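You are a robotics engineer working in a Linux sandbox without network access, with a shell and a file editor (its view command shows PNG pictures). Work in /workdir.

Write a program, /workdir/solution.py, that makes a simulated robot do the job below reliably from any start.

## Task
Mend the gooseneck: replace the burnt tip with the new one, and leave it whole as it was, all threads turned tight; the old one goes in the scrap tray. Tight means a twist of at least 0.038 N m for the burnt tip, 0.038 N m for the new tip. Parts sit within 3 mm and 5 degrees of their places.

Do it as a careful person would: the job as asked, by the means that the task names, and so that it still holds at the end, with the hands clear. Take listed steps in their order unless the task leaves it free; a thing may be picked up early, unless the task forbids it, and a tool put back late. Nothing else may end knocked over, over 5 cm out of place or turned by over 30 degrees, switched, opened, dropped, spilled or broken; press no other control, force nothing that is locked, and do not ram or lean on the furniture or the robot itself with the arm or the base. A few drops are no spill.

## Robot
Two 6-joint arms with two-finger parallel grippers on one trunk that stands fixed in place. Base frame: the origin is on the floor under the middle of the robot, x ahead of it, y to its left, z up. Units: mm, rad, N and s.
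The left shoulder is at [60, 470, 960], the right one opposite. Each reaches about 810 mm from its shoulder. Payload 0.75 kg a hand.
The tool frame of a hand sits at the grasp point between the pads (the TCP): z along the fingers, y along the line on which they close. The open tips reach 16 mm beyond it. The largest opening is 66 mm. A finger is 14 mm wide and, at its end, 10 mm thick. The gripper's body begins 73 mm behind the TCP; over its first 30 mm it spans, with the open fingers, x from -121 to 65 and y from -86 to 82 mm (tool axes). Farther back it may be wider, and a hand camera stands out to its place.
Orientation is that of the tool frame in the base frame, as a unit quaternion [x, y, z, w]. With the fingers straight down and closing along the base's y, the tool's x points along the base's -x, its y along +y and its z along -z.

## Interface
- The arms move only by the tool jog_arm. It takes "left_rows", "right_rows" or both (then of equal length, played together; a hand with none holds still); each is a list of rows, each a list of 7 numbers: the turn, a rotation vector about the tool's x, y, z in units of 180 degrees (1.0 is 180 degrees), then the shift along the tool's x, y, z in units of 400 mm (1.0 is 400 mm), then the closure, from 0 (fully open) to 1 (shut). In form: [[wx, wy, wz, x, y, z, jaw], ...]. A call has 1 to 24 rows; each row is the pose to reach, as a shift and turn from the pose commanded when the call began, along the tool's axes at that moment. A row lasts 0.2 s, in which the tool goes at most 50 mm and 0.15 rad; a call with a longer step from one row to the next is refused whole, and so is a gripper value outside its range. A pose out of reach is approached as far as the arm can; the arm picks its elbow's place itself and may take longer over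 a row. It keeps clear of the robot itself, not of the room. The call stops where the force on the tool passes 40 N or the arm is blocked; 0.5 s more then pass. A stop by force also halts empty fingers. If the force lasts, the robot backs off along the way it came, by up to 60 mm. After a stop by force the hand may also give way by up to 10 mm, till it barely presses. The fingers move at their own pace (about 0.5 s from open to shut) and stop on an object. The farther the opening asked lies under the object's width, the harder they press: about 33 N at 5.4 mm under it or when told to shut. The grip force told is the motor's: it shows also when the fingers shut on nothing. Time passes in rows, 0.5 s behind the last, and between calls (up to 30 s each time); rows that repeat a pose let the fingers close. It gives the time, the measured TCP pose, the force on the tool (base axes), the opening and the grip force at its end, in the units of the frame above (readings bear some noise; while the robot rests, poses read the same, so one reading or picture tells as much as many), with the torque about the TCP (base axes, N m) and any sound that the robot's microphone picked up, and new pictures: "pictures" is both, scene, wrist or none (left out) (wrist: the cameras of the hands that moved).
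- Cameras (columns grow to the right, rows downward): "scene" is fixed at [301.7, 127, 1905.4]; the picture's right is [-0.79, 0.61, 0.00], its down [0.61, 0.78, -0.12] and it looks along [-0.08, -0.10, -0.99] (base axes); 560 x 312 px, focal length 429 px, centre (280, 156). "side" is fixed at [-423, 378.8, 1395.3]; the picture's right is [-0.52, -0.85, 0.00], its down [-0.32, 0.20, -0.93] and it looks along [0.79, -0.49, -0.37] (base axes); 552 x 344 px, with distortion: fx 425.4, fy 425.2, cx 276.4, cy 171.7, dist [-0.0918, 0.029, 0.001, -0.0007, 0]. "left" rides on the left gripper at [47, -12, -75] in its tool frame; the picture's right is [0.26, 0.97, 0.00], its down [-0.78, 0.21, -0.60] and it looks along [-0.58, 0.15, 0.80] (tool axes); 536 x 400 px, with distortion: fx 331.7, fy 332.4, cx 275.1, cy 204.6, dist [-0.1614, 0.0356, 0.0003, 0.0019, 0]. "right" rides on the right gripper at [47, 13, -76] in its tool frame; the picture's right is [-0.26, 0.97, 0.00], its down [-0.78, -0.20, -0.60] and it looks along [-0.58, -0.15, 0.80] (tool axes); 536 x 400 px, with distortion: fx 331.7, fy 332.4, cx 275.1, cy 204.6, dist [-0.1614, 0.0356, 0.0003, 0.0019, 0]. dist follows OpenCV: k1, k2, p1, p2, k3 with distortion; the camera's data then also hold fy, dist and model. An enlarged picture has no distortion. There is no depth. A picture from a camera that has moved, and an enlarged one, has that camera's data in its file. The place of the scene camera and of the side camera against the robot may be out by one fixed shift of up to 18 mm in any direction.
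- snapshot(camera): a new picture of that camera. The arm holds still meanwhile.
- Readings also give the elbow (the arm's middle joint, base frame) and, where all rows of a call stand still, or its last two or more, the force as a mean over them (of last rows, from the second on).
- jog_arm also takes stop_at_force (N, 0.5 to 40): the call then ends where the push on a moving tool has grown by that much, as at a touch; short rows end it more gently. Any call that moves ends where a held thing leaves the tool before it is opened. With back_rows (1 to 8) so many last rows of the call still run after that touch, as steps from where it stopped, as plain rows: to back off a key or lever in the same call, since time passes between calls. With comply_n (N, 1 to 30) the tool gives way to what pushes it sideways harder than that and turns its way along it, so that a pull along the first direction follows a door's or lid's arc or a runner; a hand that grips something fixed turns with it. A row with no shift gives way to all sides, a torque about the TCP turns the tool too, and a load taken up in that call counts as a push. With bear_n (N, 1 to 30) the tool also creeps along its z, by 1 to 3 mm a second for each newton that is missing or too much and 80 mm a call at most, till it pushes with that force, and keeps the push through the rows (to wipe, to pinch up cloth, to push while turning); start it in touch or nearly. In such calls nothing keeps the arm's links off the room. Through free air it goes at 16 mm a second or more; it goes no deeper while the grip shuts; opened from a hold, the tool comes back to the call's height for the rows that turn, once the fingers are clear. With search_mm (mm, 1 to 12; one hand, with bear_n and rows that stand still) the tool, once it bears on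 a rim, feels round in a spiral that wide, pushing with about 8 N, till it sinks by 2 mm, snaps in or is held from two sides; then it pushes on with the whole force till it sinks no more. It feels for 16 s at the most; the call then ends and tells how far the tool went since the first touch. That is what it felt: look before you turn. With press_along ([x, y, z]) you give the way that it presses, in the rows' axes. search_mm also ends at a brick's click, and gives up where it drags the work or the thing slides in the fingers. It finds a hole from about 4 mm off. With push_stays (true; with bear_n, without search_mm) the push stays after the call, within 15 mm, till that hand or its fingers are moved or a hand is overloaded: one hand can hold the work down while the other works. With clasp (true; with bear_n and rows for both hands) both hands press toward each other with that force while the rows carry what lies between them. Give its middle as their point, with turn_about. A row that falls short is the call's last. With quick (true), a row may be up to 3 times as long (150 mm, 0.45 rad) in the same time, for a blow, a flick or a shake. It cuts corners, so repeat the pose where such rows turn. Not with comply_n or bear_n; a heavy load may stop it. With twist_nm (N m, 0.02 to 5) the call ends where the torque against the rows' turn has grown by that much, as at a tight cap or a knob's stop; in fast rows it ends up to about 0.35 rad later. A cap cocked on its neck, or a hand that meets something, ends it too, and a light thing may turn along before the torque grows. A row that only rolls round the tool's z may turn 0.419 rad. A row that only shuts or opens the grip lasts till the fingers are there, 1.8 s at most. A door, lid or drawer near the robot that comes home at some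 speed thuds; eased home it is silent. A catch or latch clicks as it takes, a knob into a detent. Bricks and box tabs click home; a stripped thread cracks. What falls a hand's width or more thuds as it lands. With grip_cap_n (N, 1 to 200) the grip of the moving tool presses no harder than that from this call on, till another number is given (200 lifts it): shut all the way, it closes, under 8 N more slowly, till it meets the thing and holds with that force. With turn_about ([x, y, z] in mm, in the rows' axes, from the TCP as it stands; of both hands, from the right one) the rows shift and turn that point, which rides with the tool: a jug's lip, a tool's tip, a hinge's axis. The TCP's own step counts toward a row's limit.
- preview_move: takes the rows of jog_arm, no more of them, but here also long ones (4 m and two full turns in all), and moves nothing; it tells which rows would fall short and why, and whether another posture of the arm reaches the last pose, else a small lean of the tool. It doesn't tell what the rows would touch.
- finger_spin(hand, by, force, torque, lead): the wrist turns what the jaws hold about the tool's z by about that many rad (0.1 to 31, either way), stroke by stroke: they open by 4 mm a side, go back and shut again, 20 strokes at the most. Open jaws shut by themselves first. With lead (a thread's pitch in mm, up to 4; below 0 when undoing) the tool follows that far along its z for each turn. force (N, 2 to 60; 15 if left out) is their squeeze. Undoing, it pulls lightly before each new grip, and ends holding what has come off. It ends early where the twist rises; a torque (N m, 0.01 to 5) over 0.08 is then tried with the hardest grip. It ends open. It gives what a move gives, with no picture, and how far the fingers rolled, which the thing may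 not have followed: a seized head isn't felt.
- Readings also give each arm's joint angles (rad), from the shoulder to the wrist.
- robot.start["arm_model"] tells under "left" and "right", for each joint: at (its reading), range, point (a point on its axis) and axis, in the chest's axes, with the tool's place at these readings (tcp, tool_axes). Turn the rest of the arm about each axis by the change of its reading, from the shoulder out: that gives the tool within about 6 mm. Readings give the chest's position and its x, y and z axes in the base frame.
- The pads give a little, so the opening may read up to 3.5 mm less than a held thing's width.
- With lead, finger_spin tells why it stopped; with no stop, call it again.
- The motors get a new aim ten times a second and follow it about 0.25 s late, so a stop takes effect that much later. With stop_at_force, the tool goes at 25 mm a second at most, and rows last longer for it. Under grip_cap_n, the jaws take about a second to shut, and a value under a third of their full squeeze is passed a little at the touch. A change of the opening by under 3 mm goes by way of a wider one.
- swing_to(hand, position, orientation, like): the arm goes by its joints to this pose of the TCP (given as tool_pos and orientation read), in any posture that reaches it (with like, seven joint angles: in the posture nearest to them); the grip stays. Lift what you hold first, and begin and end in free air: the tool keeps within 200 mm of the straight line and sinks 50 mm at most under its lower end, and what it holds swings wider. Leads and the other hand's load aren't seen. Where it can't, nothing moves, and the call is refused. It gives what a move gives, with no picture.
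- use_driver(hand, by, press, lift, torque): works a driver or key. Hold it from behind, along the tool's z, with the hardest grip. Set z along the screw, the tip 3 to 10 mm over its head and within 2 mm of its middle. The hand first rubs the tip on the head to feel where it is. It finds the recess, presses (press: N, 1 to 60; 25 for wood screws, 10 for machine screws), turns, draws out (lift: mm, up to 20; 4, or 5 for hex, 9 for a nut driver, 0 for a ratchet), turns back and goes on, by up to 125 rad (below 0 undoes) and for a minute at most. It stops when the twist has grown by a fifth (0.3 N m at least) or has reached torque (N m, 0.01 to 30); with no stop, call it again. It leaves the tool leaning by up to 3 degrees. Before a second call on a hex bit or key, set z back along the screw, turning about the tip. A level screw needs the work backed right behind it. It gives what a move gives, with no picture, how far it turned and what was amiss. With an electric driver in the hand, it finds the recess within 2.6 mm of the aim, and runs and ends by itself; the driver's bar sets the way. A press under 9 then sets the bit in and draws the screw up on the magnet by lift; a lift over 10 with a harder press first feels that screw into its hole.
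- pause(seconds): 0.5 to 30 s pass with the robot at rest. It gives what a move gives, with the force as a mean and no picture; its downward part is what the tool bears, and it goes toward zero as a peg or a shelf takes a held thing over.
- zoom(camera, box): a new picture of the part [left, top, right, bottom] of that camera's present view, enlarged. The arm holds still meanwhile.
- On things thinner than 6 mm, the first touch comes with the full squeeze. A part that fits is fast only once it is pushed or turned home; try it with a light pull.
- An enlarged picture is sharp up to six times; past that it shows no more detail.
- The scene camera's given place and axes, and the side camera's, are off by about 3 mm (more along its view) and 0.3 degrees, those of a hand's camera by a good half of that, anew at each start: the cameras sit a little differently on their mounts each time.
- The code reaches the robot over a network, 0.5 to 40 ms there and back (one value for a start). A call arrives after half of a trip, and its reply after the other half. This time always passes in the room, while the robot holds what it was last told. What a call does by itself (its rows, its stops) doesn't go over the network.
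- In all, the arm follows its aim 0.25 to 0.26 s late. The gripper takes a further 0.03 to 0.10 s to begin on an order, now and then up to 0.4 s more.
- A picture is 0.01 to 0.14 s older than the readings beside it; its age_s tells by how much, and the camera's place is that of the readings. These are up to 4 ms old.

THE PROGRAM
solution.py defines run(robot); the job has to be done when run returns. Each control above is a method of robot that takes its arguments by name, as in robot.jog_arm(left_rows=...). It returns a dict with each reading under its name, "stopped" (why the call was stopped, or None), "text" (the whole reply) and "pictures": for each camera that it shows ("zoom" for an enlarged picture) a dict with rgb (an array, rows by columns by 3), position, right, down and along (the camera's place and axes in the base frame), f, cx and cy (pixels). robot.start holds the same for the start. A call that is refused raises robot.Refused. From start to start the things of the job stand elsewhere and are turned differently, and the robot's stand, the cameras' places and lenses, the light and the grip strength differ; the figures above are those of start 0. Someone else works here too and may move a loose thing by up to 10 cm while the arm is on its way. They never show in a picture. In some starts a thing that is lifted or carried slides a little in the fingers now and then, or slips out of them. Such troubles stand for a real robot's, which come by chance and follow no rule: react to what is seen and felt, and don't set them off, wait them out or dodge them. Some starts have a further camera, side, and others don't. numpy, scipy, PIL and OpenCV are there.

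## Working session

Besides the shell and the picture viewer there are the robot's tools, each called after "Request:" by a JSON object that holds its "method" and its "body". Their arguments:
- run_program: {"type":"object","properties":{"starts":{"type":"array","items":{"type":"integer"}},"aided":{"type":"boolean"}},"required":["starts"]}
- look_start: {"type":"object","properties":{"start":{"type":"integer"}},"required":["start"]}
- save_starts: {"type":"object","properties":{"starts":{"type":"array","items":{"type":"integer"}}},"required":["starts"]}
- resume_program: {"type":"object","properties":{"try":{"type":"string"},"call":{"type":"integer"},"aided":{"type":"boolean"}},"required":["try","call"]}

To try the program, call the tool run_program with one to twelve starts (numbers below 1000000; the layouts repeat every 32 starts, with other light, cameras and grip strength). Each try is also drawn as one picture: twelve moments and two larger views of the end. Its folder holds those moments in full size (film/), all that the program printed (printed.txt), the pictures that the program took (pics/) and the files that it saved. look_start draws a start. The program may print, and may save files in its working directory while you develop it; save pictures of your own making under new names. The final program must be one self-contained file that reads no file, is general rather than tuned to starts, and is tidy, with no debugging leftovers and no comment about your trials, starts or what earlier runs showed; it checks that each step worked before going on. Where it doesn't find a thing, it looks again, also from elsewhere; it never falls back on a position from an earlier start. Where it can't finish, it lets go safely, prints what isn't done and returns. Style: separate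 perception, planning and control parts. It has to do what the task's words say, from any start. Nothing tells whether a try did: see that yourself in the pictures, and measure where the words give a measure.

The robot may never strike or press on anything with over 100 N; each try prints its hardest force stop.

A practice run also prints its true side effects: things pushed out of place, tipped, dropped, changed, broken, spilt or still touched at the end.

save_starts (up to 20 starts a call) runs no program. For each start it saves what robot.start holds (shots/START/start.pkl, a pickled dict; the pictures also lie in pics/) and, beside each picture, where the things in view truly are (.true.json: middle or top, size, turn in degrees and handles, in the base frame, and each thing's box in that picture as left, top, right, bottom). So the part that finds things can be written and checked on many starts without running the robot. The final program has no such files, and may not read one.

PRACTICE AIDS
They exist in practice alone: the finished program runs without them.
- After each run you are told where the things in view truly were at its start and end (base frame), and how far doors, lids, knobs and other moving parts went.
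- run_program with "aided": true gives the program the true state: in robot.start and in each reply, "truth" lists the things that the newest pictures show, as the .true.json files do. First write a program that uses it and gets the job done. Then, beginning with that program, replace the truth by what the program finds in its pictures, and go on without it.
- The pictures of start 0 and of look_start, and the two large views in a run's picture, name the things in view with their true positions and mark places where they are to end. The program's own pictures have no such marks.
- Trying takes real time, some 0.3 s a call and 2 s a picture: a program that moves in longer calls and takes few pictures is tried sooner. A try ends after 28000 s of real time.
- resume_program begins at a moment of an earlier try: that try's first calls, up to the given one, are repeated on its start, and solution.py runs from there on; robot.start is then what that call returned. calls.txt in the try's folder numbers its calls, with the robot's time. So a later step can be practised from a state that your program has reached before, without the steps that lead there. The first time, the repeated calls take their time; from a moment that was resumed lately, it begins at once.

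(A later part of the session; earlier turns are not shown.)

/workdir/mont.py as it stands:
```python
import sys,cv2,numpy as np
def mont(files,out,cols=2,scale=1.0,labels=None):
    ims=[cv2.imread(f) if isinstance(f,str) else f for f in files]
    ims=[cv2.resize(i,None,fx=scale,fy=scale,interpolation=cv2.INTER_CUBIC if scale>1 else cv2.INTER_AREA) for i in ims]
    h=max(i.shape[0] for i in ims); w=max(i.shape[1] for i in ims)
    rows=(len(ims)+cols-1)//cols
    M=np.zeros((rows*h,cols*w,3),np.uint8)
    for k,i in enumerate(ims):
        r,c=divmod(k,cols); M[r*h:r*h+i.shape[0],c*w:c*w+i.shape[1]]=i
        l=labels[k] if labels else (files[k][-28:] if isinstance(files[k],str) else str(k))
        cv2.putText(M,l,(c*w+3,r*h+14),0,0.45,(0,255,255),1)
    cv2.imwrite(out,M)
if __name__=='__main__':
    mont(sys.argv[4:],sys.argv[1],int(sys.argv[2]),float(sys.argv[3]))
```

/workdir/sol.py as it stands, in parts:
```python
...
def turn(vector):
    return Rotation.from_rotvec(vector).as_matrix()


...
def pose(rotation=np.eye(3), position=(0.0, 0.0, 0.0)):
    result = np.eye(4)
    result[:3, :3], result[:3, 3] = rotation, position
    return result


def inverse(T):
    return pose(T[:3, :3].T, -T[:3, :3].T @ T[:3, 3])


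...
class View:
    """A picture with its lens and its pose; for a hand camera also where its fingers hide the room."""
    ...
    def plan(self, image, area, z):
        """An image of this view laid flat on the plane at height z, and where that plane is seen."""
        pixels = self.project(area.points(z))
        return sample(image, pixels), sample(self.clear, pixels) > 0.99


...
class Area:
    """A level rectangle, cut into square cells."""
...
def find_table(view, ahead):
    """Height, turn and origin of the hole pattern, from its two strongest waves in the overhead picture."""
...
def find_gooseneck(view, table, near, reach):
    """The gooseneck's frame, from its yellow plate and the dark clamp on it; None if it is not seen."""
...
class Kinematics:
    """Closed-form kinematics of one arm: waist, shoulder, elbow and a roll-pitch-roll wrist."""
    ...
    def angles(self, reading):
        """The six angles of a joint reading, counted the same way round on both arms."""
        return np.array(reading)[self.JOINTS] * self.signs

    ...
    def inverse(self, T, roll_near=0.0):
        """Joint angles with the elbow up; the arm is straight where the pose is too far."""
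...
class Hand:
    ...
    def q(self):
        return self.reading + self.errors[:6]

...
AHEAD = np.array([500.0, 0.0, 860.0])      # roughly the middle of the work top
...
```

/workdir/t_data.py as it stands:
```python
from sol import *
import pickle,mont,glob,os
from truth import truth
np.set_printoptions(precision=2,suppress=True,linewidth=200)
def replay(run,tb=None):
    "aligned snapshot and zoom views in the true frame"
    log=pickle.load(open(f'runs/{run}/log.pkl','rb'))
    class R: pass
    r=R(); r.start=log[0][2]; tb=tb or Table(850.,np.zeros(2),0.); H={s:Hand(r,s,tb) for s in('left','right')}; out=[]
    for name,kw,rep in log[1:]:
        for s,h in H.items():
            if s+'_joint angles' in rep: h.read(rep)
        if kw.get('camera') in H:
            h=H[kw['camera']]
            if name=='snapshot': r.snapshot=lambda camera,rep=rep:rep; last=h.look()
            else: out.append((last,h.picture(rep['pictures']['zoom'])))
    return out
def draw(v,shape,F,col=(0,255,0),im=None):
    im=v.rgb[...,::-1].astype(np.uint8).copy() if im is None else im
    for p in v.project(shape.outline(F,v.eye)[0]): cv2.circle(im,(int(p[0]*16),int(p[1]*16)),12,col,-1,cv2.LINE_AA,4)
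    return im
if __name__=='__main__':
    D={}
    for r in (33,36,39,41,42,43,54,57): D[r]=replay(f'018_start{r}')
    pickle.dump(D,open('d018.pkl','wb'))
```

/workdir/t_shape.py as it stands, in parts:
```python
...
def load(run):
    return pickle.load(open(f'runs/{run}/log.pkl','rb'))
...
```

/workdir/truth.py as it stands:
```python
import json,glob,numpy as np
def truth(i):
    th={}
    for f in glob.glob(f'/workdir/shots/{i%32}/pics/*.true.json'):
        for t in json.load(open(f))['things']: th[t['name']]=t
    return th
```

Request:
{"method": "run_program", "body": {"starts": [186,187,188,193,195,197,199,200,201,205,207,211], "aided": true}}

```text
start 186: the program ran to its end; ended at 475 s after 337 calls; force stops 0; side effects: none; picture: runs/025_start186/film.png
truly, at the start (base frame, mm): new tip middle [456.0, -95.0, 868.0], turned 47.0 degrees; push-on nozzle middle [350.0, -100.0, 975.0], turned -90.0 degrees; scrap top [420.0, 90.0, 854.0], turned -106.0 degrees; wire brush middle [560.0, -50.0, 870.0], turned -85.0 degrees; steel test strip middle [580.0, 360.0, 853.0], turned -87.0 degrees; scrap tray middle [420.0, 90.0, 862.0], turned -106.0 degrees
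truly, at the end (base frame, mm): new tip middle [350.0, -100.0, 986.0], turned 173.0 degrees; push-on nozzle middle [350.0, -100.0, 975.0], turned -90.0 degrees; burnt tip middle [412.0, 82.0, 859.0], turned 2.0 degrees; scrap top [420.0, 90.0, 854.0], turned -106.0 degrees; steel test strip middle [580.0, 360.0, 853.0], turned -87.0 degrees
truly, parts that move: torch trigger slides from 0 (shut) to 3 (open) mm: -0 at the start, -0 to -0 on the way, -0 at the end
Mishap in screwing the new tip in: the new tip slipped out of the fingers.
Mishap in putting the nozzle on: the nozzle slipped out of the fingers.
The gooseneck is mended.

start 187: the program ran to its end; ended at 428 s after 254 calls; force stops 0; side effects: none; picture: runs/025_start187/film.png
truly, at the start (base frame, mm): new tip middle [454.0, -182.0, 868.0], turned 81.0 degrees; push-on nozzle middle [400.0, -250.0, 975.0], turned -90.0 degrees; burnt tip middle [400.0, -250.0, 986.0], turned -90.0 degrees; scrap top [397.0, -79.0, 854.0], turned -90.0 degrees; scrap tray middle [397.0, -79.0, 862.0], turned -90.0 degrees; wire brush middle [610.0, -200.0, 870.0], turned -85.0 degrees
truly, at the end (base frame, mm): new tip middle [454.0, -182.0, 868.0], turned 81.0 degrees; push-on nozzle middle [593.0, -318.0, 862.0], turned 169.0 degrees; scrap top [397.0, -79.0, 854.0], turned -90.0 degrees
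truly, parts that move: torch trigger slides from 0 (shut) to 3 (open) mm: -0 at the start, -0 to -0 on the way, -0 at the end
Mishap in taking the nozzle off: the nozzle slipped out of the fingers.
Mishap in taking the nozzle off: the right arm was stopped: it fell short.
Mishap in taking the nozzle off: the right arm was stopped: it fell short.
Mishap in taking the nozzle off: the right arm was stopped: it fell short.
Mishap in taking the nozzle off: the right arm was stopped: it fell short.
Mishap in taking the nozzle off: the right arm was stopped: it fell short.
Mishap in taking the nozzle off: the right arm was stopped: it fell short.
Not done: taking the nozzle off, unscrewing the burnt tip, scrapping the burnt tip, screwing the new tip in, putting the nozzle on.

start 188: the program ran to its end; ended at 469 s after 326 calls; force stops 0; side effects: tn nozzle was dropped, not set down; picture: runs/025_start188/film.png
truly, at the start (base frame, mm): new tip middle [455.0, -169.0, 868.0], turned 171.0 degrees; push-on nozzle middle [350.0, -100.0, 975.0], turned -90.0 degrees; burnt tip middle [350.0, -100.0, 986.0], turned -90.0 degrees; scrap top [416.0, 78.0, 854.0], turned -112.0 degrees; scrap tray middle [416.0, 78.0, 862.0], turned -112.0 degrees; wire brush middle [560.0, -50.0, 870.0], turned -85.0 degrees; steel test strip middle [575.0, 200.0, 853.0], turned -95.0 degrees
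truly, at the end (base frame, mm): new tip middle [350.0, -100.0, 986.0], turned -6.0 degrees; push-on nozzle middle [350.0, -99.0, 975.0], turned -86.0 degrees; burnt tip middle [410.0, 71.0, 859.0], turned -42.0 degrees; scrap top [417.0, 79.0, 854.0], turned -112.0 degrees; steel test strip middle [580.0, 360.0, 853.0], turned -87.0 degrees
truly, parts that move: torch trigger slides from 0 (shut) to 3 (open) mm: -0 at the start, -0 to -0 on the way, -0 at the end
Mishap in taking the nozzle off: the nozzle slipped out of the fingers.
Mishap in putting the nozzle on: the nozzle slipped out of the fingers.
The gooseneck is mended.

start 193: the program ran to its end; ended at 499 s after 335 calls; force stops 0; side effects: none; picture: runs/025_start193/film.png
truly, at the start (base frame, mm): new tip middle [415.0, -130.0, 868.0], turned -104.0 degrees; push-on nozzle middle [350.0, -200.0, 975.0], turned -90.0 degrees; burnt tip middle [350.0, -200.0, 986.0], turned -90.0 degrees; scrap top [326.0, 44.0, 854.0], turned -73.0 degrees; wire brush middle [560.0, -150.0, 870.0], turned -85.0 degrees; scrap tray middle [326.0, 44.0, 862.0], turned -73.0 degrees
truly, at the end (base frame, mm): new tip middle [350.0, -200.0, 986.0], turned 59.0 degrees; push-on nozzle middle [351.0, -200.0, 975.0], turned -95.0 degrees; burnt tip middle [330.0, 35.0, 859.0], turned 17.0 degrees; scrap top [326.0, 44.0, 854.0], turned -73.0 degrees
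truly, parts that move: torch trigger slides from 0 (shut) to 3 (open) mm: -0 at the start, -0 to -0 on the way, -0 at the end
Mishap in scrapping the burnt tip: the burnt tip slipped out of the fingers.
Mishap in putting the nozzle on: the nozzle slipped out of the fingers.
The gooseneck is mended.

start 195: the program ran to its end; ended at 349 s after 199 calls; force stops 0; side effects: none; picture: runs/025_start195/film.png
truly, at the start (base frame, mm): new tip middle [297.0, -89.0, 868.0], turned -22.0 degrees; push-on nozzle middle [400.0, -100.0, 975.0], turned -90.0 degrees; scrap top [438.0, 112.0, 854.0], turned -114.0 degrees; scrap tray middle [438.0, 112.0, 862.0], turned -114.0 degrees
truly, at the end (base frame, mm): new tip middle [383.0, -90.0, 876.0], turned 109.0 degrees; push-on nozzle middle [494.0, -4.0, 862.0], turned 79.0 degrees; burnt tip middle [432.0, 109.0, 859.0], turned -73.0 degrees; scrap top [438.0, 112.0, 854.0], turned -114.0 degrees
truly, parts that move: torch trigger slides from 0 (shut) to 3 (open) mm: -0 at the start, -0 to -0 on the way, -0 at the end
Mishap in taking the nozzle off: the nozzle slipped out of the fingers.
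Mishap in screwing the new tip in: the new tip slipped out of the fingers.
Giving up screwing the new tip in: there is no clear way for the arm.
Not done: screwing the new tip in, putting the nozzle on.

start 197: the program ran to its end; ended at 1600 s after 829 calls; force stops 0; side effects: none; picture: runs/025_start197/film.png
truly, at the start (base frame, mm): new tip middle [439.0, -168.0, 868.0], turned -96.0 degrees; push-on nozzle middle [350.0, -100.0, 975.0], turned -90.0 degrees; burnt tip middle [350.0, -100.0, 986.0], turned -90.0 degrees; scrap top [416.0, 105.0, 854.0], turned -99.0 degrees; wire brush middle [560.0, -50.0, 870.0], turned -85.0 degrees; steel test strip middle [580.0, 360.0, 853.0], turned -87.0 degrees; scrap tray middle [416.0, 105.0, 862.0], turned -99.0 degrees
truly, at the end (base frame, mm): new tip middle [439.0, -168.0, 868.0], turned -96.0 degrees; push-on nozzle middle [342.0, -99.0, 870.0], turned -90.0 degrees; scrap top [416.0, 105.0, 854.0], turned -99.0 degrees; steel test strip middle [580.0, 360.0, 853.0], turned -87.0 degrees
truly, parts that move: torch trigger slides from 0 (shut) to 3 (open) mm: -0 at the start, -0 to -0 on the way, -0 at the end
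Mishap in taking the nozzle off: the nozzle slipped out of the fingers.
Giving up taking the nozzle off: the nozzle is nowhere to be seen.
Not done: taking the nozzle off, unscrewing the burnt tip, scrapping the burnt tip, screwing the new tip in, putting the nozzle on.

start 199: the program ran to its end; ended at 1820 s after 1047 calls; force stops 0; side effects: none; picture: runs/025_start199/film.png
truly, at the start (base frame, mm): new tip middle [453.0, -152.0, 868.0], turned 175.0 degrees; push-on nozzle middle [350.0, -200.0, 975.0], turned -90.0 degrees; burnt tip middle [350.0, -200.0, 986.0], turned -90.0 degrees; scrap top [419.0, -74.0, 854.0], turned -76.0 degrees; scrap tray middle [419.0, -74.0, 862.0], turned -76.0 degrees; wire brush middle [560.0, -150.0, 870.0], turned -85.0 degrees
truly, at the end (base frame, mm): new tip middle [350.0, -200.0, 986.0], turned 133.0 degrees; push-on nozzle middle [350.0, -200.0, 975.0], turned -90.0 degrees; burnt tip middle [437.0, -159.0, 855.0], turned -167.0 degrees; scrap top [419.0, -74.0, 854.0], turned -76.0 degrees
truly, parts that move: torch trigger slides from 0 (shut) to 3 (open) mm: -0 at the start, -0 to -0 on the way, -0 at the end
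Mishap in scrapping the burnt tip: the burnt tip slipped out of the fingers.
Giving up scrapping the burnt tip: the burnt tip is nowhere to be seen.
Mishap in screwing the new tip in: the new tip slipped out of the fingers.
Not done: scrapping the burnt tip.

start 200: the program ran to its end; ended at 956 s after 565 calls; force stops 0; side effects: none; picture: runs/025_start200/film.png
truly, at the start (base frame, mm): new tip middle [347.0, -25.0, 868.0], turned -117.0 degrees; push-on nozzle middle [400.0, 50.0, 975.0], turned -90.0 degrees; scrap top [511.0, 195.0, 854.0], turned -78.0 degrees; scrap tray middle [511.0, 195.0, 862.0], turned -78.0 degrees
truly, at the end (base frame, mm): new tip middle [400.0, 50.0, 986.0], turned 74.0 degrees; push-on nozzle middle [400.0, 50.0, 975.0], turned -14.0 degrees; burnt tip middle [509.0, 196.0, 859.0], turned -36.0 degrees; scrap top [515.0, 197.0, 854.0], turned -76.0 degrees
truly, parts that move: torch trigger slides from 0 (shut) to 3 (open) mm: -0 at the start, -0 to -0 on the way, -0 at the end
Mishap in scrapping the burnt tip: the burnt tip slipped out of the fingers.
Mishap in screwing the new tip in: the new tip sits crooked in the fingers.
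Mishap in putting the nozzle on: the nozzle slipped out of the fingers.
The gooseneck is mended.

start 201: the program ran to its end; ended at 4829 s after 2436 calls; force stops 0; side effects: tn nozzle on the floor; picture: runs/025_start201/film.png
truly, at the start (base frame, mm): new tip middle [413.0, 59.0, 868.0], turned 98.0 degrees; push-on nozzle middle [350.0, 100.0, 975.0], turned -90.0 degrees; scrap top [449.0, 176.0, 854.0], turned -177.0 degrees; scrap tray middle [449.0, 176.0, 862.0], turned -177.0 degrees; wire brush middle [560.0, 150.0, 870.0], turned -85.0 degrees
truly, at the end (base frame, mm): new tip middle [413.0, 59.0, 868.0], turned 98.0 degrees; push-on nozzle middle [366.0, 99.0, 12.0], turned 76.0 degrees; burnt tip middle [350.0, 100.0, 986.0], turned -90.0 degrees; scrap top [449.0, 176.0, 854.0], turned -177.0 degrees; steel test strip middle [575.0, 400.0, 853.0], turned -95.0 degrees; steel test strip middle [580.0, 560.0, 853.0], turned -87.0 degrees
truly, parts that move: torch trigger slides from 0 (shut) to 3 (open) mm: -0 at the start, -0 to -0 on the way, -0 at the end
Mishap in taking the nozzle off: the nozzle slipped out of the fingers.
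Mishap in taking the nozzle off: the left arm was stopped: it fell short.
Mishap in taking the nozzle off: the left arm was stopped: it fell short.
Mishap in taking the nozzle off: the left arm was stopped: it fell short.
Giving up taking the nozzle off: the nozzle is nowhere to be seen.
Not done: taking the nozzle off, unscrewing the burnt tip, scrapping the burnt tip, screwing the new tip in, putting the nozzle on.

start 205: the program ran to its end; ended at 682 s after 442 calls; force stops 0; side effects: tn burnt was dropped, not set down; picture: runs/025_start205/film.png
truly, at the start (base frame, mm): new tip middle [473.0, -131.0, 868.0], turned -50.0 degrees; push-on nozzle middle [350.0, -100.0, 975.0], turned -90.0 degrees; burnt tip middle [350.0, -100.0, 986.0], turned -90.0 degrees; scrap top [440.0, 2.0, 854.0], turned -90.0 degrees; scrap tray middle [440.0, 2.0, 862.0], turned -90.0 degrees; wire brush middle [560.0, -50.0, 870.0], turned -85.0 degrees; steel test strip middle [575.0, 200.0, 853.0], turned -95.0 degrees
truly, at the end (base frame, mm): new tip middle [350.0, -100.0, 986.0], turned 139.0 degrees; push-on nozzle middle [350.0, -100.0, 975.0], turned -40.0 degrees; burnt tip middle [363.0, -86.0, 876.0], turned 93.0 degrees; scrap top [440.0, 2.0, 854.0], turned -90.0 degrees; steel test strip middle [580.0, 360.0, 853.0], turned -87.0 degrees
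truly, parts that move: torch trigger slides from 0 (shut) to 3 (open) mm: -0 at the start, -0 to -0 on the way, -0 at the end
Mishap in scrapping the burnt tip: the burnt tip slipped out of the fingers.
Giving up scrapping the burnt tip: the burnt tip lies where it cannot be grasped.
Mishap in putting the nozzle on: the nozzle slipped out of the fingers.
Mishap in putting the nozzle on: the nozzle has been moved.
Not done: scrapping the burnt tip.

start 207: the program ran to its end; ended at 472 s after 326 calls; force stops 0; side effects: none; picture: runs/025_start207/film.png
truly, at the start (base frame, mm): new tip middle [430.0, -173.0, 868.0], turned 29.0 degrees; push-on nozzle middle [350.0, -100.0, 975.0], turned -90.0 degrees; burnt tip middle [350.0, -100.0, 986.0], turned -90.0 degrees; scrap top [423.0, 102.0, 854.0], turned -65.0 degrees; scrap tray middle [423.0, 102.0, 862.0], turned -65.0 degrees; wire brush middle [560.0, -50.0, 870.0], turned -85.0 degrees; steel test strip middle [575.0, 200.0, 853.0], turned -95.0 degrees
truly, at the end (base frame, mm): new tip middle [350.0, -100.0, 986.0], turned -133.0 degrees; push-on nozzle middle [350.0, -100.0, 975.0], turned -69.0 degrees; burnt tip middle [426.0, 97.0, 859.0], turned 3.0 degrees; scrap top [423.0, 102.0, 854.0], turned -65.0 degrees; steel test strip middle [580.0, 360.0, 853.0], turned -87.0 degrees
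truly, parts that move: torch trigger slides from 0 (shut) to 3 (open) mm: -0 at the start, -0 to -0 on the way, -0 at the end
Mishap in taking the nozzle off: the nozzle slipped out of the fingers.
Mishap in putting the nozzle on: the nozzle slipped out of the fingers.
The gooseneck is mended.

start 211: the program ran to its end; ended at 1655 s after 835 calls; force stops 0; side effects: none; picture: runs/025_start211/film.png
truly, at the start (base frame, mm): new tip middle [493.0, -147.0, 868.0], turned 164.0 degrees; push-on nozzle middle [400.0, -150.0, 975.0], turned -90.0 degrees; burnt tip middle [400.0, -150.0, 986.0], turned -90.0 degrees; scrap top [488.0, -44.0, 854.0], turned -73.0 degrees; scrap tray middle [488.0, -44.0, 862.0], turned -73.0 degrees; wire brush middle [610.0, -100.0, 870.0], turned -85.0 degrees
truly, at the end (base frame, mm): new tip middle [493.0, -147.0, 868.0], turned 164.0 degrees; push-on nozzle middle [402.0, -148.0, 987.0], turned -90.0 degrees; scrap top [488.0, -44.0, 854.0], turned -73.0 degrees
truly, parts that move: torch trigger slides from 0 (shut) to 3 (open) mm: -0 at the start, -0 to -0 on the way, -0 at the end
Mishap in taking the nozzle off: the nozzle slipped out of the fingers.
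Giving up taking the nozzle off: the nozzle is nowhere to be seen.
Not done: taking the nozzle off, unscrewing the burnt tip, scrapping the burnt tip, screwing the new tip in, putting the nozzle on.
```

```bash
cd /workdir; f(){ grep -v "look\|settle\|roll\|free" runs/025_start$1/trace.txt | grep -A$2 DROP | cut -c1-160; echo; }; f 187 14; f 211 9; f 197 8;  f 201 14 | head -16; grep -v "look\|settle\|roll\|free" runs/025_start195/trace.txt | tail -14 | cut -c1-160
```

```text
 45  71.1 DROP nozzle [ 52.2 -39.9 131.5] ax[ 0.   0.  57.3]
 46  72.0 !! thud None
 47  72.9 PRINT Mishap in taking the nozzle off: the nozzle slipped out of the fingers.
 49  75.8 release [ 52.2 -39.9 131.5] ax[ 0.   0.  57.3] F [-1.2  0.  -0.7]
 68 100.3 measure nozzle [ -7.6 -99.7  12. ] False 0.26/0.83 False
 81 128.6 PRINT Mishap in taking the nozzle off: the right arm was stopped: it fell short.
101 155.6 measure nozzle [ -7.6 -99.7  12. ] False 0.28/1.00 False
114 185.4 PRINT Mishap in taking the nozzle off: the right arm was stopped: it fell short.
135 213.3 measure nozzle [ -7.6 -99.7  12. ] False 0.41/0.88 False
149 242.6 PRINT Mishap in taking the nozzle off: the right arm was stopped: it fell short.
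169 269.3 measure nozzle [ -7.6 -99.7  12. ] False 0.28/1.00 False
182 299.1 PRINT Mishap in taking the nozzle off: the right arm was stopped: it fell short.
203 327.6 measure nozzle [ -7.6 -99.3  12. ] False 0.39/0.95 False
216 360.0 PRINT Mishap in taking the nozzle off: the right arm was stopped: it fell short.
236 388.2 measure nozzle [ -7.6 -99.3  12. ] False 0.39/0.95 False

 49  77.6 DROP nozzle [  1.5   0.7 200.8] ax[ 0.4  0.5 57.3]
 51  79.5 PRINT Mishap in taking the nozzle off: the nozzle slipped out of the fingers.
 53  82.5 release [  2.1   0.6 201.4] ax[ 0.3  0.5 57.3] F [-2.5 -2.2 -2.8]
 68 104.3 neck nozzle False 0.52/0.94 [  2.1   0.6 201.4] ax[ 0.3  0.5 57.3]
 86 137.2 measure nozzle [-11.9 -97.8  32.5] False 0.34/0.91 False
 99 161.5 measure nozzle [   8.9 -186.7   12. ] False 0.30/0.91 False
102 169.3 measure nozzle [367.4 233.2  12. ] False 0 False
120 206.7 measure nozzle [215.7 416.6  12. ] False 0.25/0.88 False
140 254.8 measure nozzle [-110.1  274.4   12. ] False 0.28/0.64 False
154 281.2 measure nozzle [-129.3  392.2   12. ] False 0.31/0.99 False

 43  67.7 DROP nozzle [ 33.7   0.2 181.8] ax[ 0.1  0.4 57.3]
 44  68.6 !! thud, thud None
 45  69.5 PRINT Mishap in taking the nozzle off: the nozzle slipped out of the fingers.
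 47  72.5 release [ 33.5   1.1 180.6] ax[ 0.2  0.2 57.3] F [3.8 3.2 1.2]
 69  97.6 measure nozzle [383.6 135.3  12. ] False 0.16/0.89 False
 69  97.6 measure nozzle [417.8 337.8  12. ] False 0 False
 87 134.0 measure nozzle [-138.5   37.3   12. ] False 0.31/0.99 False
100 158.9 measure nozzle [-137.  -30.   12.] False 0.30/0.80 False
118 196.6 measure nozzle [21.2  3.2 12. ] False 0.37/0.86 False

 45  70.4 DROP nozzle [  2.8   8.5 207.7] ax[ 0.4 -0.6 57.3]
 46  71.3 !! thud None
 47  72.2 !! thud, thud, thud None
 47  72.2 PRINT Mishap in taking the nozzle off: the nozzle slipped out of the fingers.
 48  74.2 !! thud None
 49  75.2 release [  2.8   8.  209.8] ax[ 0.2 -0.3 57.3] F [-0.3  1.  -2. ]
 64  96.7 neck nozzle False 0.18/0.03 [  2.8   8.  209.8] ax[ 0.2 -0.3 57.3]
 84 127.9 measure nozzle [ 146.5 -204.4   12. ] False 0.28/0.32 False
 96 151.9 measure nozzle [-128.6  -24.8   12. ] False 0.25/0.50 False
113 183.7 measure nozzle [218.3 336.   12. ] False 0.36/0.74 False
129 212.1 measure nozzle [-16.1 -98.1  12. ] False 0.28/0.91 False
146 243.1 measure nozzle [-159.8  -69.4   12. ] False 0.29/0.96 False
163 269.3 measure nozzle [-161.  -241.8   12. ] False 0 False
179 302.9 measure nozzle [ 53.8 -12.8  12. ] False 0.31/0.06 False
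192 328.2 measure nozzle [-137.8  -56.1   12. ] False 0.35/0.68 False

161 253.4 == screw_new_tip_in real 333
161 253.4 pick right new tip [-103.1   10.8   -0.1] ax[-0.   0.  57.3] lean -0 cost 0.0 [ 1.   0.4  1.5 -0.   1.3  0.2]
166 261.6 confirm True 0.88/0.95 [ 0.  -0.2  0. ]
172 269.0 shut new tip 8.7 hold [-0.1 -0.  26.7] [ -0.2   0.  -57.3]
174 276.8 DROP new tip [-15.2   9.3 139.2] ax[-0.5  0.  57.3]
175 277.7 !! thud None
176 278.6 PRINT Mishap in screwing the new tip in: the new tip slipped out of the fingers.
178 281.6 release [-15.8   9.4 140.1] ax[-0.3  0.  57.3] F [-2.7 -3.6 -2.3]
194 303.8 measure new tip [-16.6   8.9  18.1] True 0.80/0.98 [-17.2  10.6   8. ] ax[-0.  -0.  57.3]
194 303.8 pick right new tip [-17.2  10.6   8. ] ax[-0.  -0.  57.3] lean 50 cost 4.7 [ 1.2  0.3  1.8 -1.1  0.8  1.8]
195 335.2 PRINT Giving up screwing the new tip in: there is no clear way for the arm.
195 335.2 == clear_hands real 454
199 348.5 PRINT Not done: screwing the new tip in, putting the nozzle on.
199 348.5 real 462 cpu 78
```

```bash
cd /workdir && grep -H DROP runs/025_*/trace.txt | cut -c15-120; grep -v "look\|settle\|roll\|free" runs/025_start199/trace.txt | grep -A8 "DROP burnt" | cut -c1-160;  grep -v "look\|settle\|roll\|free" runs/025_start200/trace.txt | grep -A42 "DROP burnt" | cut -c1-130 | grep -v "hold q\|shut\|release"
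```

```text
186/trace.txt:149 221.7 DROP new tip [76.7  6.  77.4] ax[-0.1  0.1 57.3]
186/trace.txt:296 411.3 DROP nozzle [ -0.1   0.6 201.5] ax[ 0.3  0.3 57.3]
187/trace.txt: 45  71.1 DROP nozzle [ 52.2 -39.9 131.5] ax[ 0.   0.  57.3]
188/trace.txt: 45  70.6 DROP nozzle [ 42.8 -39.9 158.3] ax[ 0.4  0.5 57.3]
188/trace.txt:286 409.5 DROP nozzle [  1.8   2.  240. ] ax[ 0.1  0.3 57.3]
193/trace.txt:116 174.5 DROP burnt tip [  0.9   9.7 160.1] ax[-0.6 -0.8 57.3]
193/trace.txt:295 440.2 DROP nozzle [ -0.5   0.9 167.6] ax[-0.   0.1 57.3]
195/trace.txt: 44  74.3 DROP nozzle [ 56.4 -39.2 125. ] ax[ 0.3  0.5 57.3]
195/trace.txt:174 276.8 DROP new tip [-15.2   9.3 139.2] ax[-0.5  0.  57.3]
197/trace.txt: 43  67.7 DROP nozzle [ 33.7   0.2 181.8] ax[ 0.1  0.4 57.3]
199/trace.txt:118 175.4 DROP burnt tip [ 31.7  55.3 123.2] ax[-4.9 -8.6 56.4]
199/trace.txt:809 1480.5 DROP new tip [81.  43.7 69.8] ax[ 2.4  0.5 57.2]
200/trace.txt:134 222.3 DROP burnt tip [120.2 113.8  66.7] ax[-18.7  12.5  52.7]
200/trace.txt:312 461.9 DROP nozzle [ 12.6  31.6 188.5] ax[ 0.1 -0.4 57.3]
201/trace.txt: 45  70.4 DROP nozzle [  2.8   8.5 207.7] ax[ 0.4 -0.6 57.3]
205/trace.txt:123 181.9 DROP burnt tip [ 14.6  13.9 154.9] ax[-2.4 -1.9 57.2]
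205/trace.txt:259 376.3 DROP nozzle [ 34.  -18.2 163.6] ax[ 0.   0.2 57.3]
207/trace.txt: 45  73.1 DROP nozzle [ -0.4   0.8 192.5] ax[ 0.2  0.4 57.3]
207/trace.txt:279 401.4 DROP nozzle [  0.    2.9 214.7] ax[-0.   0.1 57.3]
211/trace.txt: 49  77.6 DROP nozzle [  1.5   0.7 200.8] ax[ 0.4  0.5 57.3]
118 175.4 DROP burnt tip [ 31.7  55.3 123.2] ax[-4.9 -8.6 56.4]
119 176.3 !! thud None
120 177.3 PRINT Mishap in scrapping the burnt tip: the burnt tip slipped out of the fingers.
122 180.2 release [ 31.7  55.3 123.2] ax[-4.9 -8.6 56.4] F [0.3 0.8 0. ]
145 213.2 measure burnt tip [ 332.2 -218.5    5.2] False 0.24/0.00 False
159 242.5 measure burnt tip [104.7  65.2  18.1] False 0.92/0.82 False
181 286.7 measure burnt tip [  9.7 119.    5.2] False 0.40/0.59 False
199 324.4 measure burnt tip [115.9  52.8  18.1] False 0.92/0.84 False
212 350.3 measure burnt tip [38.2 53.   5.2] False 0.39/0.01 False
134 222.3 DROP burnt tip [120.2 113.8  66.7] ax[-18.7  12.5  52.7]
136 224.1 PRINT Mishap in scrapping the burnt tip: the burnt tip slipped out of the fingers.
144 232.2 measure burnt tip [ 294.9 -255.7    5.2] False 0 False
153 244.3 measure burnt tip [110.4 141.8   5.2] True 0.77/0.86 [ 96.3 130.    9.1] ax[34.5 45.7  0.4]
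153 244.3 == screw_new_tip_in real 315
153 244.3 pick left new tip [-52.4 -75.   -0.1] ax[-0.   0.  57.3] lean -0 cost 0.4 [-1.   0.9  0.5  0.   1.7  0.2]
159 255.9 confirm True 0.96/0.93 [-0.7  0.8  2.7]
178 281.5 PRINT Mishap in screwing the new tip in: the new tip sits crooked in the fingers.
193 306.2 pick left new tip [ 24.2 225.6   0. ] ax[ 0.  -0.  57.3] lean -0 cost 0.0 [-0.5  0.3  1.7  0.   1.2  0. ]
198 309.4 confirm True 0.93/0.92 [-0.5 -0.2  0. ]
294 428.2 neck new tip True 0.69/0.94 [  0.4  -0.3 118.3] ax[-0.1  0.3 57.3]
294 428.2 == put_nozzle_on real 505
294 428.2 pick left nozzle [-25.8 174.6  -0.1] ax[ 0.  -0.  57.3] lean 15 cost 0.4 [-0.6  0.   1.9 -0.   0.9  0.2]
299 440.6 confirm True 0.92/0.94 [-0.1  0.7  1.1]
312 461.9 DROP nozzle [ 12.6  31.6 188.5] ax[ 0.1 -0.4 57.3]
313 462.8 !! thud None
314 463.8 PRINT Mishap in putting the nozzle on: the nozzle slipped out of the fingers.
336 492.5 measure nozzle [ 196.2 -196.2   12. ] False 0.32/0.32 False
349 512.7 measure nozzle [381.9 113.2  12. ] False 0.23/1.00 False
372 566.3 measure nozzle [-200.2 -226.4   12. ] False 0 False
386 585.6 measure nozzle [ -92.4 -219.2   12. ] False 0.20/1.00 False
405 630.5 measure nozzle [66.3 10.3 12. ] False 0.22/0.92 False
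418 657.1 measure nozzle [47.1 36.  12. ] False 0.32/0.33 False
```

```bash
cd /workdir && grep -A14 "^153 244.3 pick" runs/025_start200/trace.txt | cut -c1-150; grep -B4 "^230 310.3 confirm" runs/024_start174/trace.txt | cut -c1-150; python3 - <<'E'
import pickle,numpy as np
np.set_printoptions(precision=2,suppress=True,linewidth=200)
for run,lo,hi in (('025_start187',79,82),('025_start201',0,0)):
    log=pickle.load(open(f'runs/{run}/log.pkl','rb'))
    if not hi:
        hi=[int(l.split()[0]) for l in open(f'runs/{run}/trace.txt') if 'fell short' in l][0]+1; lo=hi-3
    for k in range(lo,hi):
        n,kw,rep=log[k]; s=[x for x in('left','right') if x+'_rows' in kw]
        if s: s=s[0]; print(k,n,len(kw[s+'_rows']),np.array(rep[s+'_joint angles']),rep[s+'_tool_pos'],rep['text'][:330].replace('\n',' | '))
        else: print(k,n)
E
cat src/k_kin.py
```

```text
153 244.3 pick left new tip [-52.4 -75.   -0.1] ax[-0.   0.  57.3] lean -0 cost 0.4 [-1.   0.9  0.5  0.   1.7  0.2]
158 255.9 look l True (np.int64(78), 189) [ 1.4 -0.  -0.8] z72
159 255.9 confirm True 0.96/0.93 [-0.7  0.8  2.7]
162 259.1 look l True (np.int64(69), 99) [-0.2  1.5 -0.5] z31
168 267.2 settle 6 [-0.2  0.5  1.9] F [-1.8  1.9  0.3]
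169 268.1 shut new tip 8.7 hold [-0.4 -0.  30.4] [ -0.1   0.  -57.3]
177 281.5 look l True (np.int64(137), 505) [-0.7  2.6  1.5] z185
178 281.5 hold q 0.88/0.61 [-2.3  0.2 34.2] [  0.    0.3 -57.3] foot [ -0.1   2.4 150.4]
178 281.5 PRINT Mishap in screwing the new tip in: the new tip sits crooked in the fingers.
184 295.0 look l False (0, 0) [0. 0. 0.] z82
185 295.0 hold q 0.82/0.45 [-2.   0.2 33.7] [  0.    0.  -57.3] foot [ 25.8 225.3  48.7]
188 299.2 look l False (0, 0) [0. 0. 0.] z40
189 299.2 hold q 0.81/0.70 [-2.   0.3 33.6] [ -0.    0.  -57.3] foot [ 23.5 225.5   6.3]
190 301.6 settle 1 [-0.7  0.6 -0.1] F [ 1.5 -0.5 -1. ]
192 304.1 release [ 24.2 225.6  -0.6] ax[ 0.1 -0.3 57.3] F [ 1.5 -0.5 -1.1]
215 290.4 release [  0.5   0.1 117.6] ax[-0.2 -0.1 57.3] F [ 1.  -0.6 -1.8]
225 301.9 neck new tip True 0.75/0.95 [  0.5  -0.2 118.1] ax[-0.4  0.3 57.3]
225 301.9 == put_nozzle_on real 443
225 301.9 pick right nozzle [ 75.1 -76.6   0. ] ax[-0.   0.  57.3] lean -0 cost 0.0 [ 0.5  0.2  1.6 -0.   1.3  0.2]
230 310.3 confirm True 0.89/0.86 [-0.7  0.7  1.7]
79 zoom
80 jog_arm 13 [ 0.2  -0.96  0.    2.62  0.05  1.45 -0.46] [151.5, -442.1, 955.7] clock: 126.2 | left_tool_pos: [299.2, 470.0, 1157.6] | left_orientation: [0.0, 1.0, 0.002, -0.003] | left_wrist_force: [1.1, 0.5, -0.8] | left_wrist_torque: [0.01, 0.03, 0.05] | left_gripper_width: 66.1 | left_gripper_force: 0.0 | left_joint angles: [0.003, -0.34, 0.0, 1.59, -0.003, 1.899, 0.0] | left_elbow: [17.0, 470.8, 1261.0] | right_tool_pos
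81 jog_arm 13 [ 0.62 -1.05  0.    2.65  0.    1.48  0.44] [125.4, -422.7, 952.1] clock: 128.6 | left_tool_pos: [299.2, 470.0, 1157.6] | left_orientation: [0.0, 1.0, 0.002, -0.003] | left_wrist_force: [0.0, 0.9, 0.1] | left_wrist_torque: [-0.02, 0.01, -0.04] | left_gripper_width: 66.1 | left_gripper_force: 0.0 | left_joint angles: [0.003, -0.34, 0.0, 1.59, -0.003, 1.899, 0.0] | left_elbow: [17.0, 470.8, 1261.0] | right_tool_po
523 snapshot
524 zoom
525 jog_arm 9 [ 0.93  0.89  0.    0.42 -0.1   1.88  2.37] [404.2, 40.9, 983.3] clock: 997.0 | left_tool_pos: [404.2, 40.9, 983.3] | left_orientation: [-0.67, 0.74, 0.02, 0.052] | left_wrist_force: [-4.8, 5.1, -1.0] | left_wrist_torque: [-0.11, -0.06, -0.02] | left_gripper_width: 65.8 | left_gripper_force: 0.0 | left_joint angles: [0.93, 0.885, 0.0, 0.422, -0.105, 1.881, 2.374] | left_elbow: [222.3, 252.9, 1104.5] | right_to
# ======================================================================================================
# Planning: the arms' kinematics
# ======================================================================================================

class Kinematics:
    """Closed-form kinematics of one arm: waist, shoulder, elbow and a roll-pitch-roll wrist."""

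    JOINTS = [0, 1, 3, 4, 5, 6]

    def __init__(self, start, side):
        model = start["arm_model"][side]
        mirror = np.sign(model["axis"][0][2])
        self.signs = np.array([mirror, 1, 1, mirror, 1, mirror])
        points, at = np.array(model["point"]), self.angles(model["at"])
        upper, fore = points[3] - points[1], points[5] - points[3]
        self.shoulder = np.array(start["chest position"]) + points[1] @ np.array(start["chest axes"])
        self.upper, self.fore = np.linalg.norm(upper), np.linalg.norm(fore)
        self.hand = np.linalg.norm(np.array(model["tcp"]) - points[5])
        self.straight = np.arctan2(upper @ level(at[0]), upper[2]) - at[1]
        self.limits = np.sort(np.array(model["range"])[self.JOINTS] * self.signs[:, None])

    def angles(self, reading):
        """The six angles of a joint reading, counted the same way round on both arms."""
        return np.array(reading)[self.JOINTS] * self.signs

    def links(self, q):
        """Elbow, wrist and tool pose at the joint angles q."""
        waist = about(2, q[0])
        fore = waist @ about(1, q[1] + q[2])
        elbow = self.shoulder + self.upper * (waist @ about(1, q[1] + self.straight))[:, 2]
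        wrist = elbow + self.fore * fore[:, 2]
        tool = fore @ about(2, q[3]) @ about(1, q[4]) @ about(2, q[5])
        return elbow, wrist, pose(tool, wrist + self.hand * tool[:, 2])

    def forward(self, q):
        return self.links(q)[2]

    def jacobian(self, q):
        here = self.forward(q)
        steps = [self.forward(q + step) for step in 1e-5 * np.eye(6)]
        return np.array([np.r_[T[:3, 3] - here[:3, 3], turn_of(T[:3, :3] @ here[:3, :3].T)] for T in steps]).T / 1e-5

    def inverse(self, T, roll_near=0.0):
        """Joint angles with the elbow up; the arm is straight where the pose is too far."""
        x, y, z = T[:3, 3] - self.hand * T[:3, 2] - self.shoulder
        out = np.hypot(x, y)
        cosine = (out ** 2 + z ** 2 - self.upper ** 2 - self.fore ** 2) / (2 * self.upper * self.fore)
        bend = np.arccos(np.clip(cosine, -1, 1))
        slope = np.arctan2(out, z) - np.arctan2(self.fore * np.sin(bend), self.upper + self.fore * np.cos(bend))
        waist = np.arctan2(y, x)
        R = (about(2, waist) @ about(1, slope + bend)).T @ T[:3, :3]
        roll = roll_near + (np.arctan2(R[2, 1], -R[2, 0]) - roll_near + np.pi) % (2 * np.pi) - np.pi
        return np.array([waist, slope - self.straight, bend + self.straight,
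                         np.arctan2(R[1, 2], R[0, 2]), np.arccos(np.clip(R[2, 2], -1, 1)), roll])

    def bend(self, q):
        return q[2] - self.straight

    def comfortable(self, q):
        """Clear of the joints' ends, of the straight elbow and of the straight wrist."""
        inside = (q > self.limits[:, 0] + 0.08).all() and (q < self.limits[:, 1] - 0.08).all()
        return inside and self.bend(q) > 0.3 and q[4] > 0.3 and abs(q[3]) < 1.6
```

```bash
cd /workdir && cat > t_diff.py <<'E'
from t_data import *
import sys
def overviews(run):
    log=pickle.load(open(f'runs/{run}/log.pkl','rb')); z=[(k,r['pictures']['zoom']) for k,(n,kw,r) in enumerate(log) if n=='zoom' and kw['camera']=='scene']
    out=[]
    for i in range(0,len(z),4):
        t=[x[1] for x in z[i:i+4]]; out.append((z[i][0],View({**t[0],'rgb':np.vstack([np.hstack([t[0]['rgb'],t[1]['rgb']]),np.hstack([t[2]['rgb'],t[3]['rgb']])])})))
    return log,out,find_table(View(log[0][2]['pictures']['scene']),AHEAD)
if __name__=='__main__':
  for run in sys.argv[1:]:
    log,ov,tb=overviews(run); v0=ov[0][1]; G=find_gooseneck(v0,tb,AHEAD,450)[:3,3]; v1=ov[1][1]
    A=Area(G[:2]-[150,220],G[:2]+[250,220],1.1)
    l0,l1=(np.log(cv2.GaussianBlur(v.rgb,(0,0),1)+20) for v in (v0,v1)); d=l1-l0; d-=np.median(d,(0,1)); d=abs(d).max(2)
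    a=v1.plan(v1.rgb,A,tb.z)[0][...,::-1]; a=(255*(a.clip(0)/255)**.6); b=np.dstack([v1.plan(d,A,tb.z)[0]*600]*3)
    cv2.imwrite(f'v/d{run.split("start")[1]}.png',np.vstack([np.rot90(x[::-1],1) for x in (a,b)]).clip(0,255).astype(np.uint8)); print(run,[k for k,_ in ov],np.percentile(d,[50,95]))
    del log
E
python3 t_diff.py 025_start187 025_start197 025_start199 025_start200 025_start205 2>&1 | tail; python3 mont.py v/a.png 5 0.85 v/d187.png v/d197.png v/d199.png v/d200.png v/d205.png; python3 - <<'E'
import pickle,numpy as np
log=pickle.load(open('/workdir/runs/025_start201/log.pkl','rb'))
for k in (522,525):
    n,kw,rep=log[k]; print(n,[ (a,b) for a,b in rep.items() if a not in('text','pictures','truth') and ('joint' in a or 'tool_pos' in a or not a.startswith(('left','right','chest')))])
print(rep['text'][-400:]); print(np.round(kw['left_rows'][-1],2)); print(log[0][2]['arm_model']['left']['range'])
E
```

```text
025_start187 [3, 52, 86, 119, 154, 187, 221] [0.01 0.09]
025_start197 [3, 50, 418] [0.01 0.02]
025_start199 [3, 126, 468, 816] [0.01 0.03]
025_start200 [3, 141, 319] [0.01 0.03]
025_start205 [3, 131, 266] [0.01 0.03]
pause [('stopped', None), ('clock', 991.5), ('left_tool_pos', [304.0, 2.9, 969.4]), ('left_joint angles', [1.112, 0.717, 0.0, 0.782, -0.061, 1.714, 2.916]), ('right_tool_pos', [298.3, -469.9, 1158.2]), ('right_joint angles', [0.003, -0.346, 0.0, 1.593, -0.002, 1.897, 0.0])]
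jog_arm [('stopped', None), ('clock', 997.0), ('left_tool_pos', [404.2, 40.9, 983.3]), ('left_joint angles', [0.93, 0.885, 0.0, 0.422, -0.105, 1.881, 2.374]), ('right_tool_pos', [298.3, -469.9, 1158.1]), ('right_joint angles', [0.003, -0.346, 0.0, 1.593, -0.002, 1.897, 0.002]), ("left joints allow a turn about the tool's z of", [5.411, -0.698])]
1]
right_wrist_force: [0.1, -0.5, -0.3]
right_wrist_torque: [-0.02, -0.04, 0.02]
right_gripper_width: 65.9
right_gripper_force: 0.0
right_joint angles: [0.003, -0.346, 0.0, 1.593, -0.002, 1.897, 0.002]
right_elbow: [15.8, -470.8, 1264.7]
left joints allow a turn about the tool's z of: [5.411, -0.698]
chest position: [-0.0, 0.0, 959.9]
chest axes: [[1.0, 0.0, 0.0], [0.0, 1.0, 0.0], [0.0, 0.0, 1.0]]
[ 0.01 -0.    0.11 -0.03 -0.27 -0.01  0.  ]
[[-3.05433, 3.05433], [-1.81514, 1.22173], [0.0, 0.0], [0.03491, 3.10669], [-3.05433, 3.05433], [-1.8326, 2.19911], [-3.05433, 3.05433]]
```

View /workdir/v/a.png

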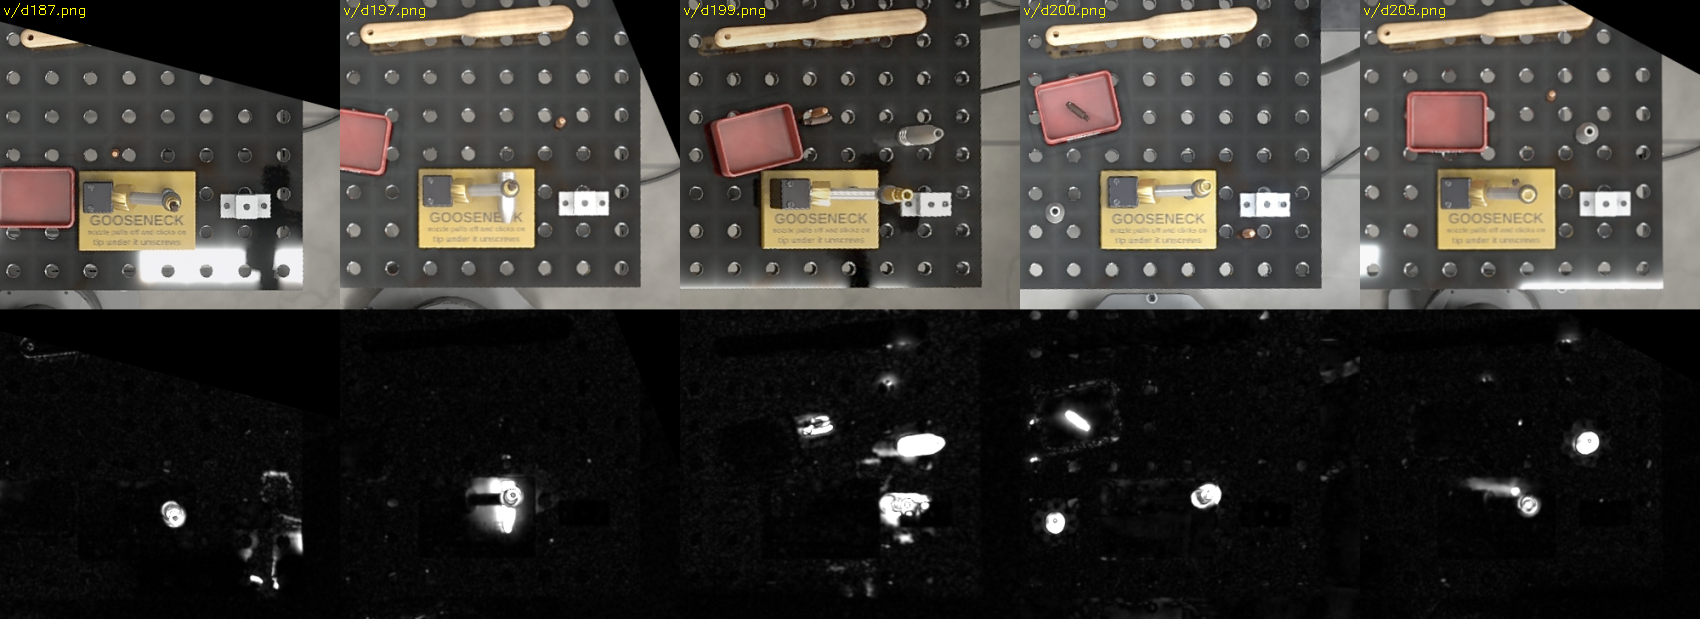

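```bash
cd /workdir && grep -B7 -A3 "fell short" runs/025_start201/trace.txt | head -24 | cut -c1-140; python3 - <<'E'
from t_data import *
log=pickle.load(open('/workdir/runs/025_start201/log.pkl','rb'))
k=Kinematics(log[0][2],'left'); print(k.straight,k.upper,k.fore,k.hand)
# rebuild the commanded pose from the last swing
T=None
for i,(n,kw,rep) in enumerate(log[:526]):
    if n=='swing_to' and kw['hand']=='left': T=pose(Rotation.from_quat(kw['orientation']).as_matrix(),kw['position'])
    if n=='jog_arm' and 'left_rows' in kw and T is not None:
        r=np.array(kw['left_rows'][-1]); T=T@pose(turn(r[:3]*np.pi),r[3:6]*400); q=k.angles(rep['left_joint angles'])
        if i>500: print(i,np.round(k.inverse(T,q[5]),2),np.round(q,2))
E
```

```text
511 962.2 TRAY MOVED [99.4 76.7  0. ] ax[ 0.   0.  57.3]
511 962.2 measure nozzle [ 146.5 -204.4   12. ] False 0.24/0.45 False
515 976.9 look l True (np.int64(125), 441) [-0.4  0.1  1.6] z122
519 982.5 look l True (np.int64(289), 591) [0.5 0.5 0.6] z140
520 982.5 TRAY MOVED [111.4  87.7   0. ] ax[ 0.   0.  57.3]
523 991.5 look l True (np.int64(183), 492) [-0.9 -0.5 -0.8] z122
524 991.5 measure nozzle [-128.6  -24.8   12. ] False 0.34/0.98 False
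525 997.0 PRINT Mishap in taking the nozzle off: the left arm was stopped: it fell short.
532 1005.5 look l True (np.int64(579), 1164) [ 0.8 -0.2  0.1] z231
536 1010.7 look l True (np.int64(534), 1151) [0.7 0.3 0.8] z235
540 1017.0 look l True (np.int64(290), 1142) [ 0.4 -0.2 -0.9] z231
--
1015 1938.8 TRAY MOVED [100.4  78.7   0. ] ax[ 0.   0.  57.3]
1015 1938.8 measure nozzle [ 146.5 -204.4   12. ] False 0.25/0.44 False
1019 1954.3 look l True (np.int64(125), 446) [-0.5 -1.3  2.7] z125
1023 1960.0 look l True (np.int64(288), 595) [-0.3 -0.3  0.6] z141
1024 1960.0 TRAY MOVED [111.4  87.7   0. ] ax[ 0.   0.  57.3]
1027 1970.6 look l True (np.int64(194), 492) [ 0.2  0.3 -1.4] z123
1028 1970.6 measure nozzle [-128.6  -24.8   12. ] False 0.34/0.90 False
1029 1977.5 PRINT Mishap in taking the nozzle off: the left arm was stopped: it fell short.
1036 1986.2 look l True (np.int64(569), 1194) [0.7 0.5 3.2] z237
1044 1998.7 look l True (np.int64(287), 1147) [ 0.2 -0.4 -0.8] z232
1045 1998.7 neck nozzle False 0.20/0.04 [  2.8   8.  209.8] ax[ 0.2 -0.3 57.3]
--
0.19598948687505918 305.8836543524351 299.97914927541217 199.71667431639253
513 [-1.08 -0.04  1.97 -0.04  1.11  0.72] [-0.99 -0.03  1.92 -0.04  1.15  0.72]
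517 [-1.28  0.23  1.55 -0.09  1.42 -0.88] [-1.19  0.26  1.48 -0.08  1.47 -0.89]
521 [-1.21  0.66  0.92  0.05  1.63 -2.92] [-1.11  0.72  0.78  0.06  1.71 -2.92]
525 [-1.03  0.78  0.68  0.1   1.74 -2.38] [-0.93  0.88  0.42  0.1   1.88 -2.37]
```

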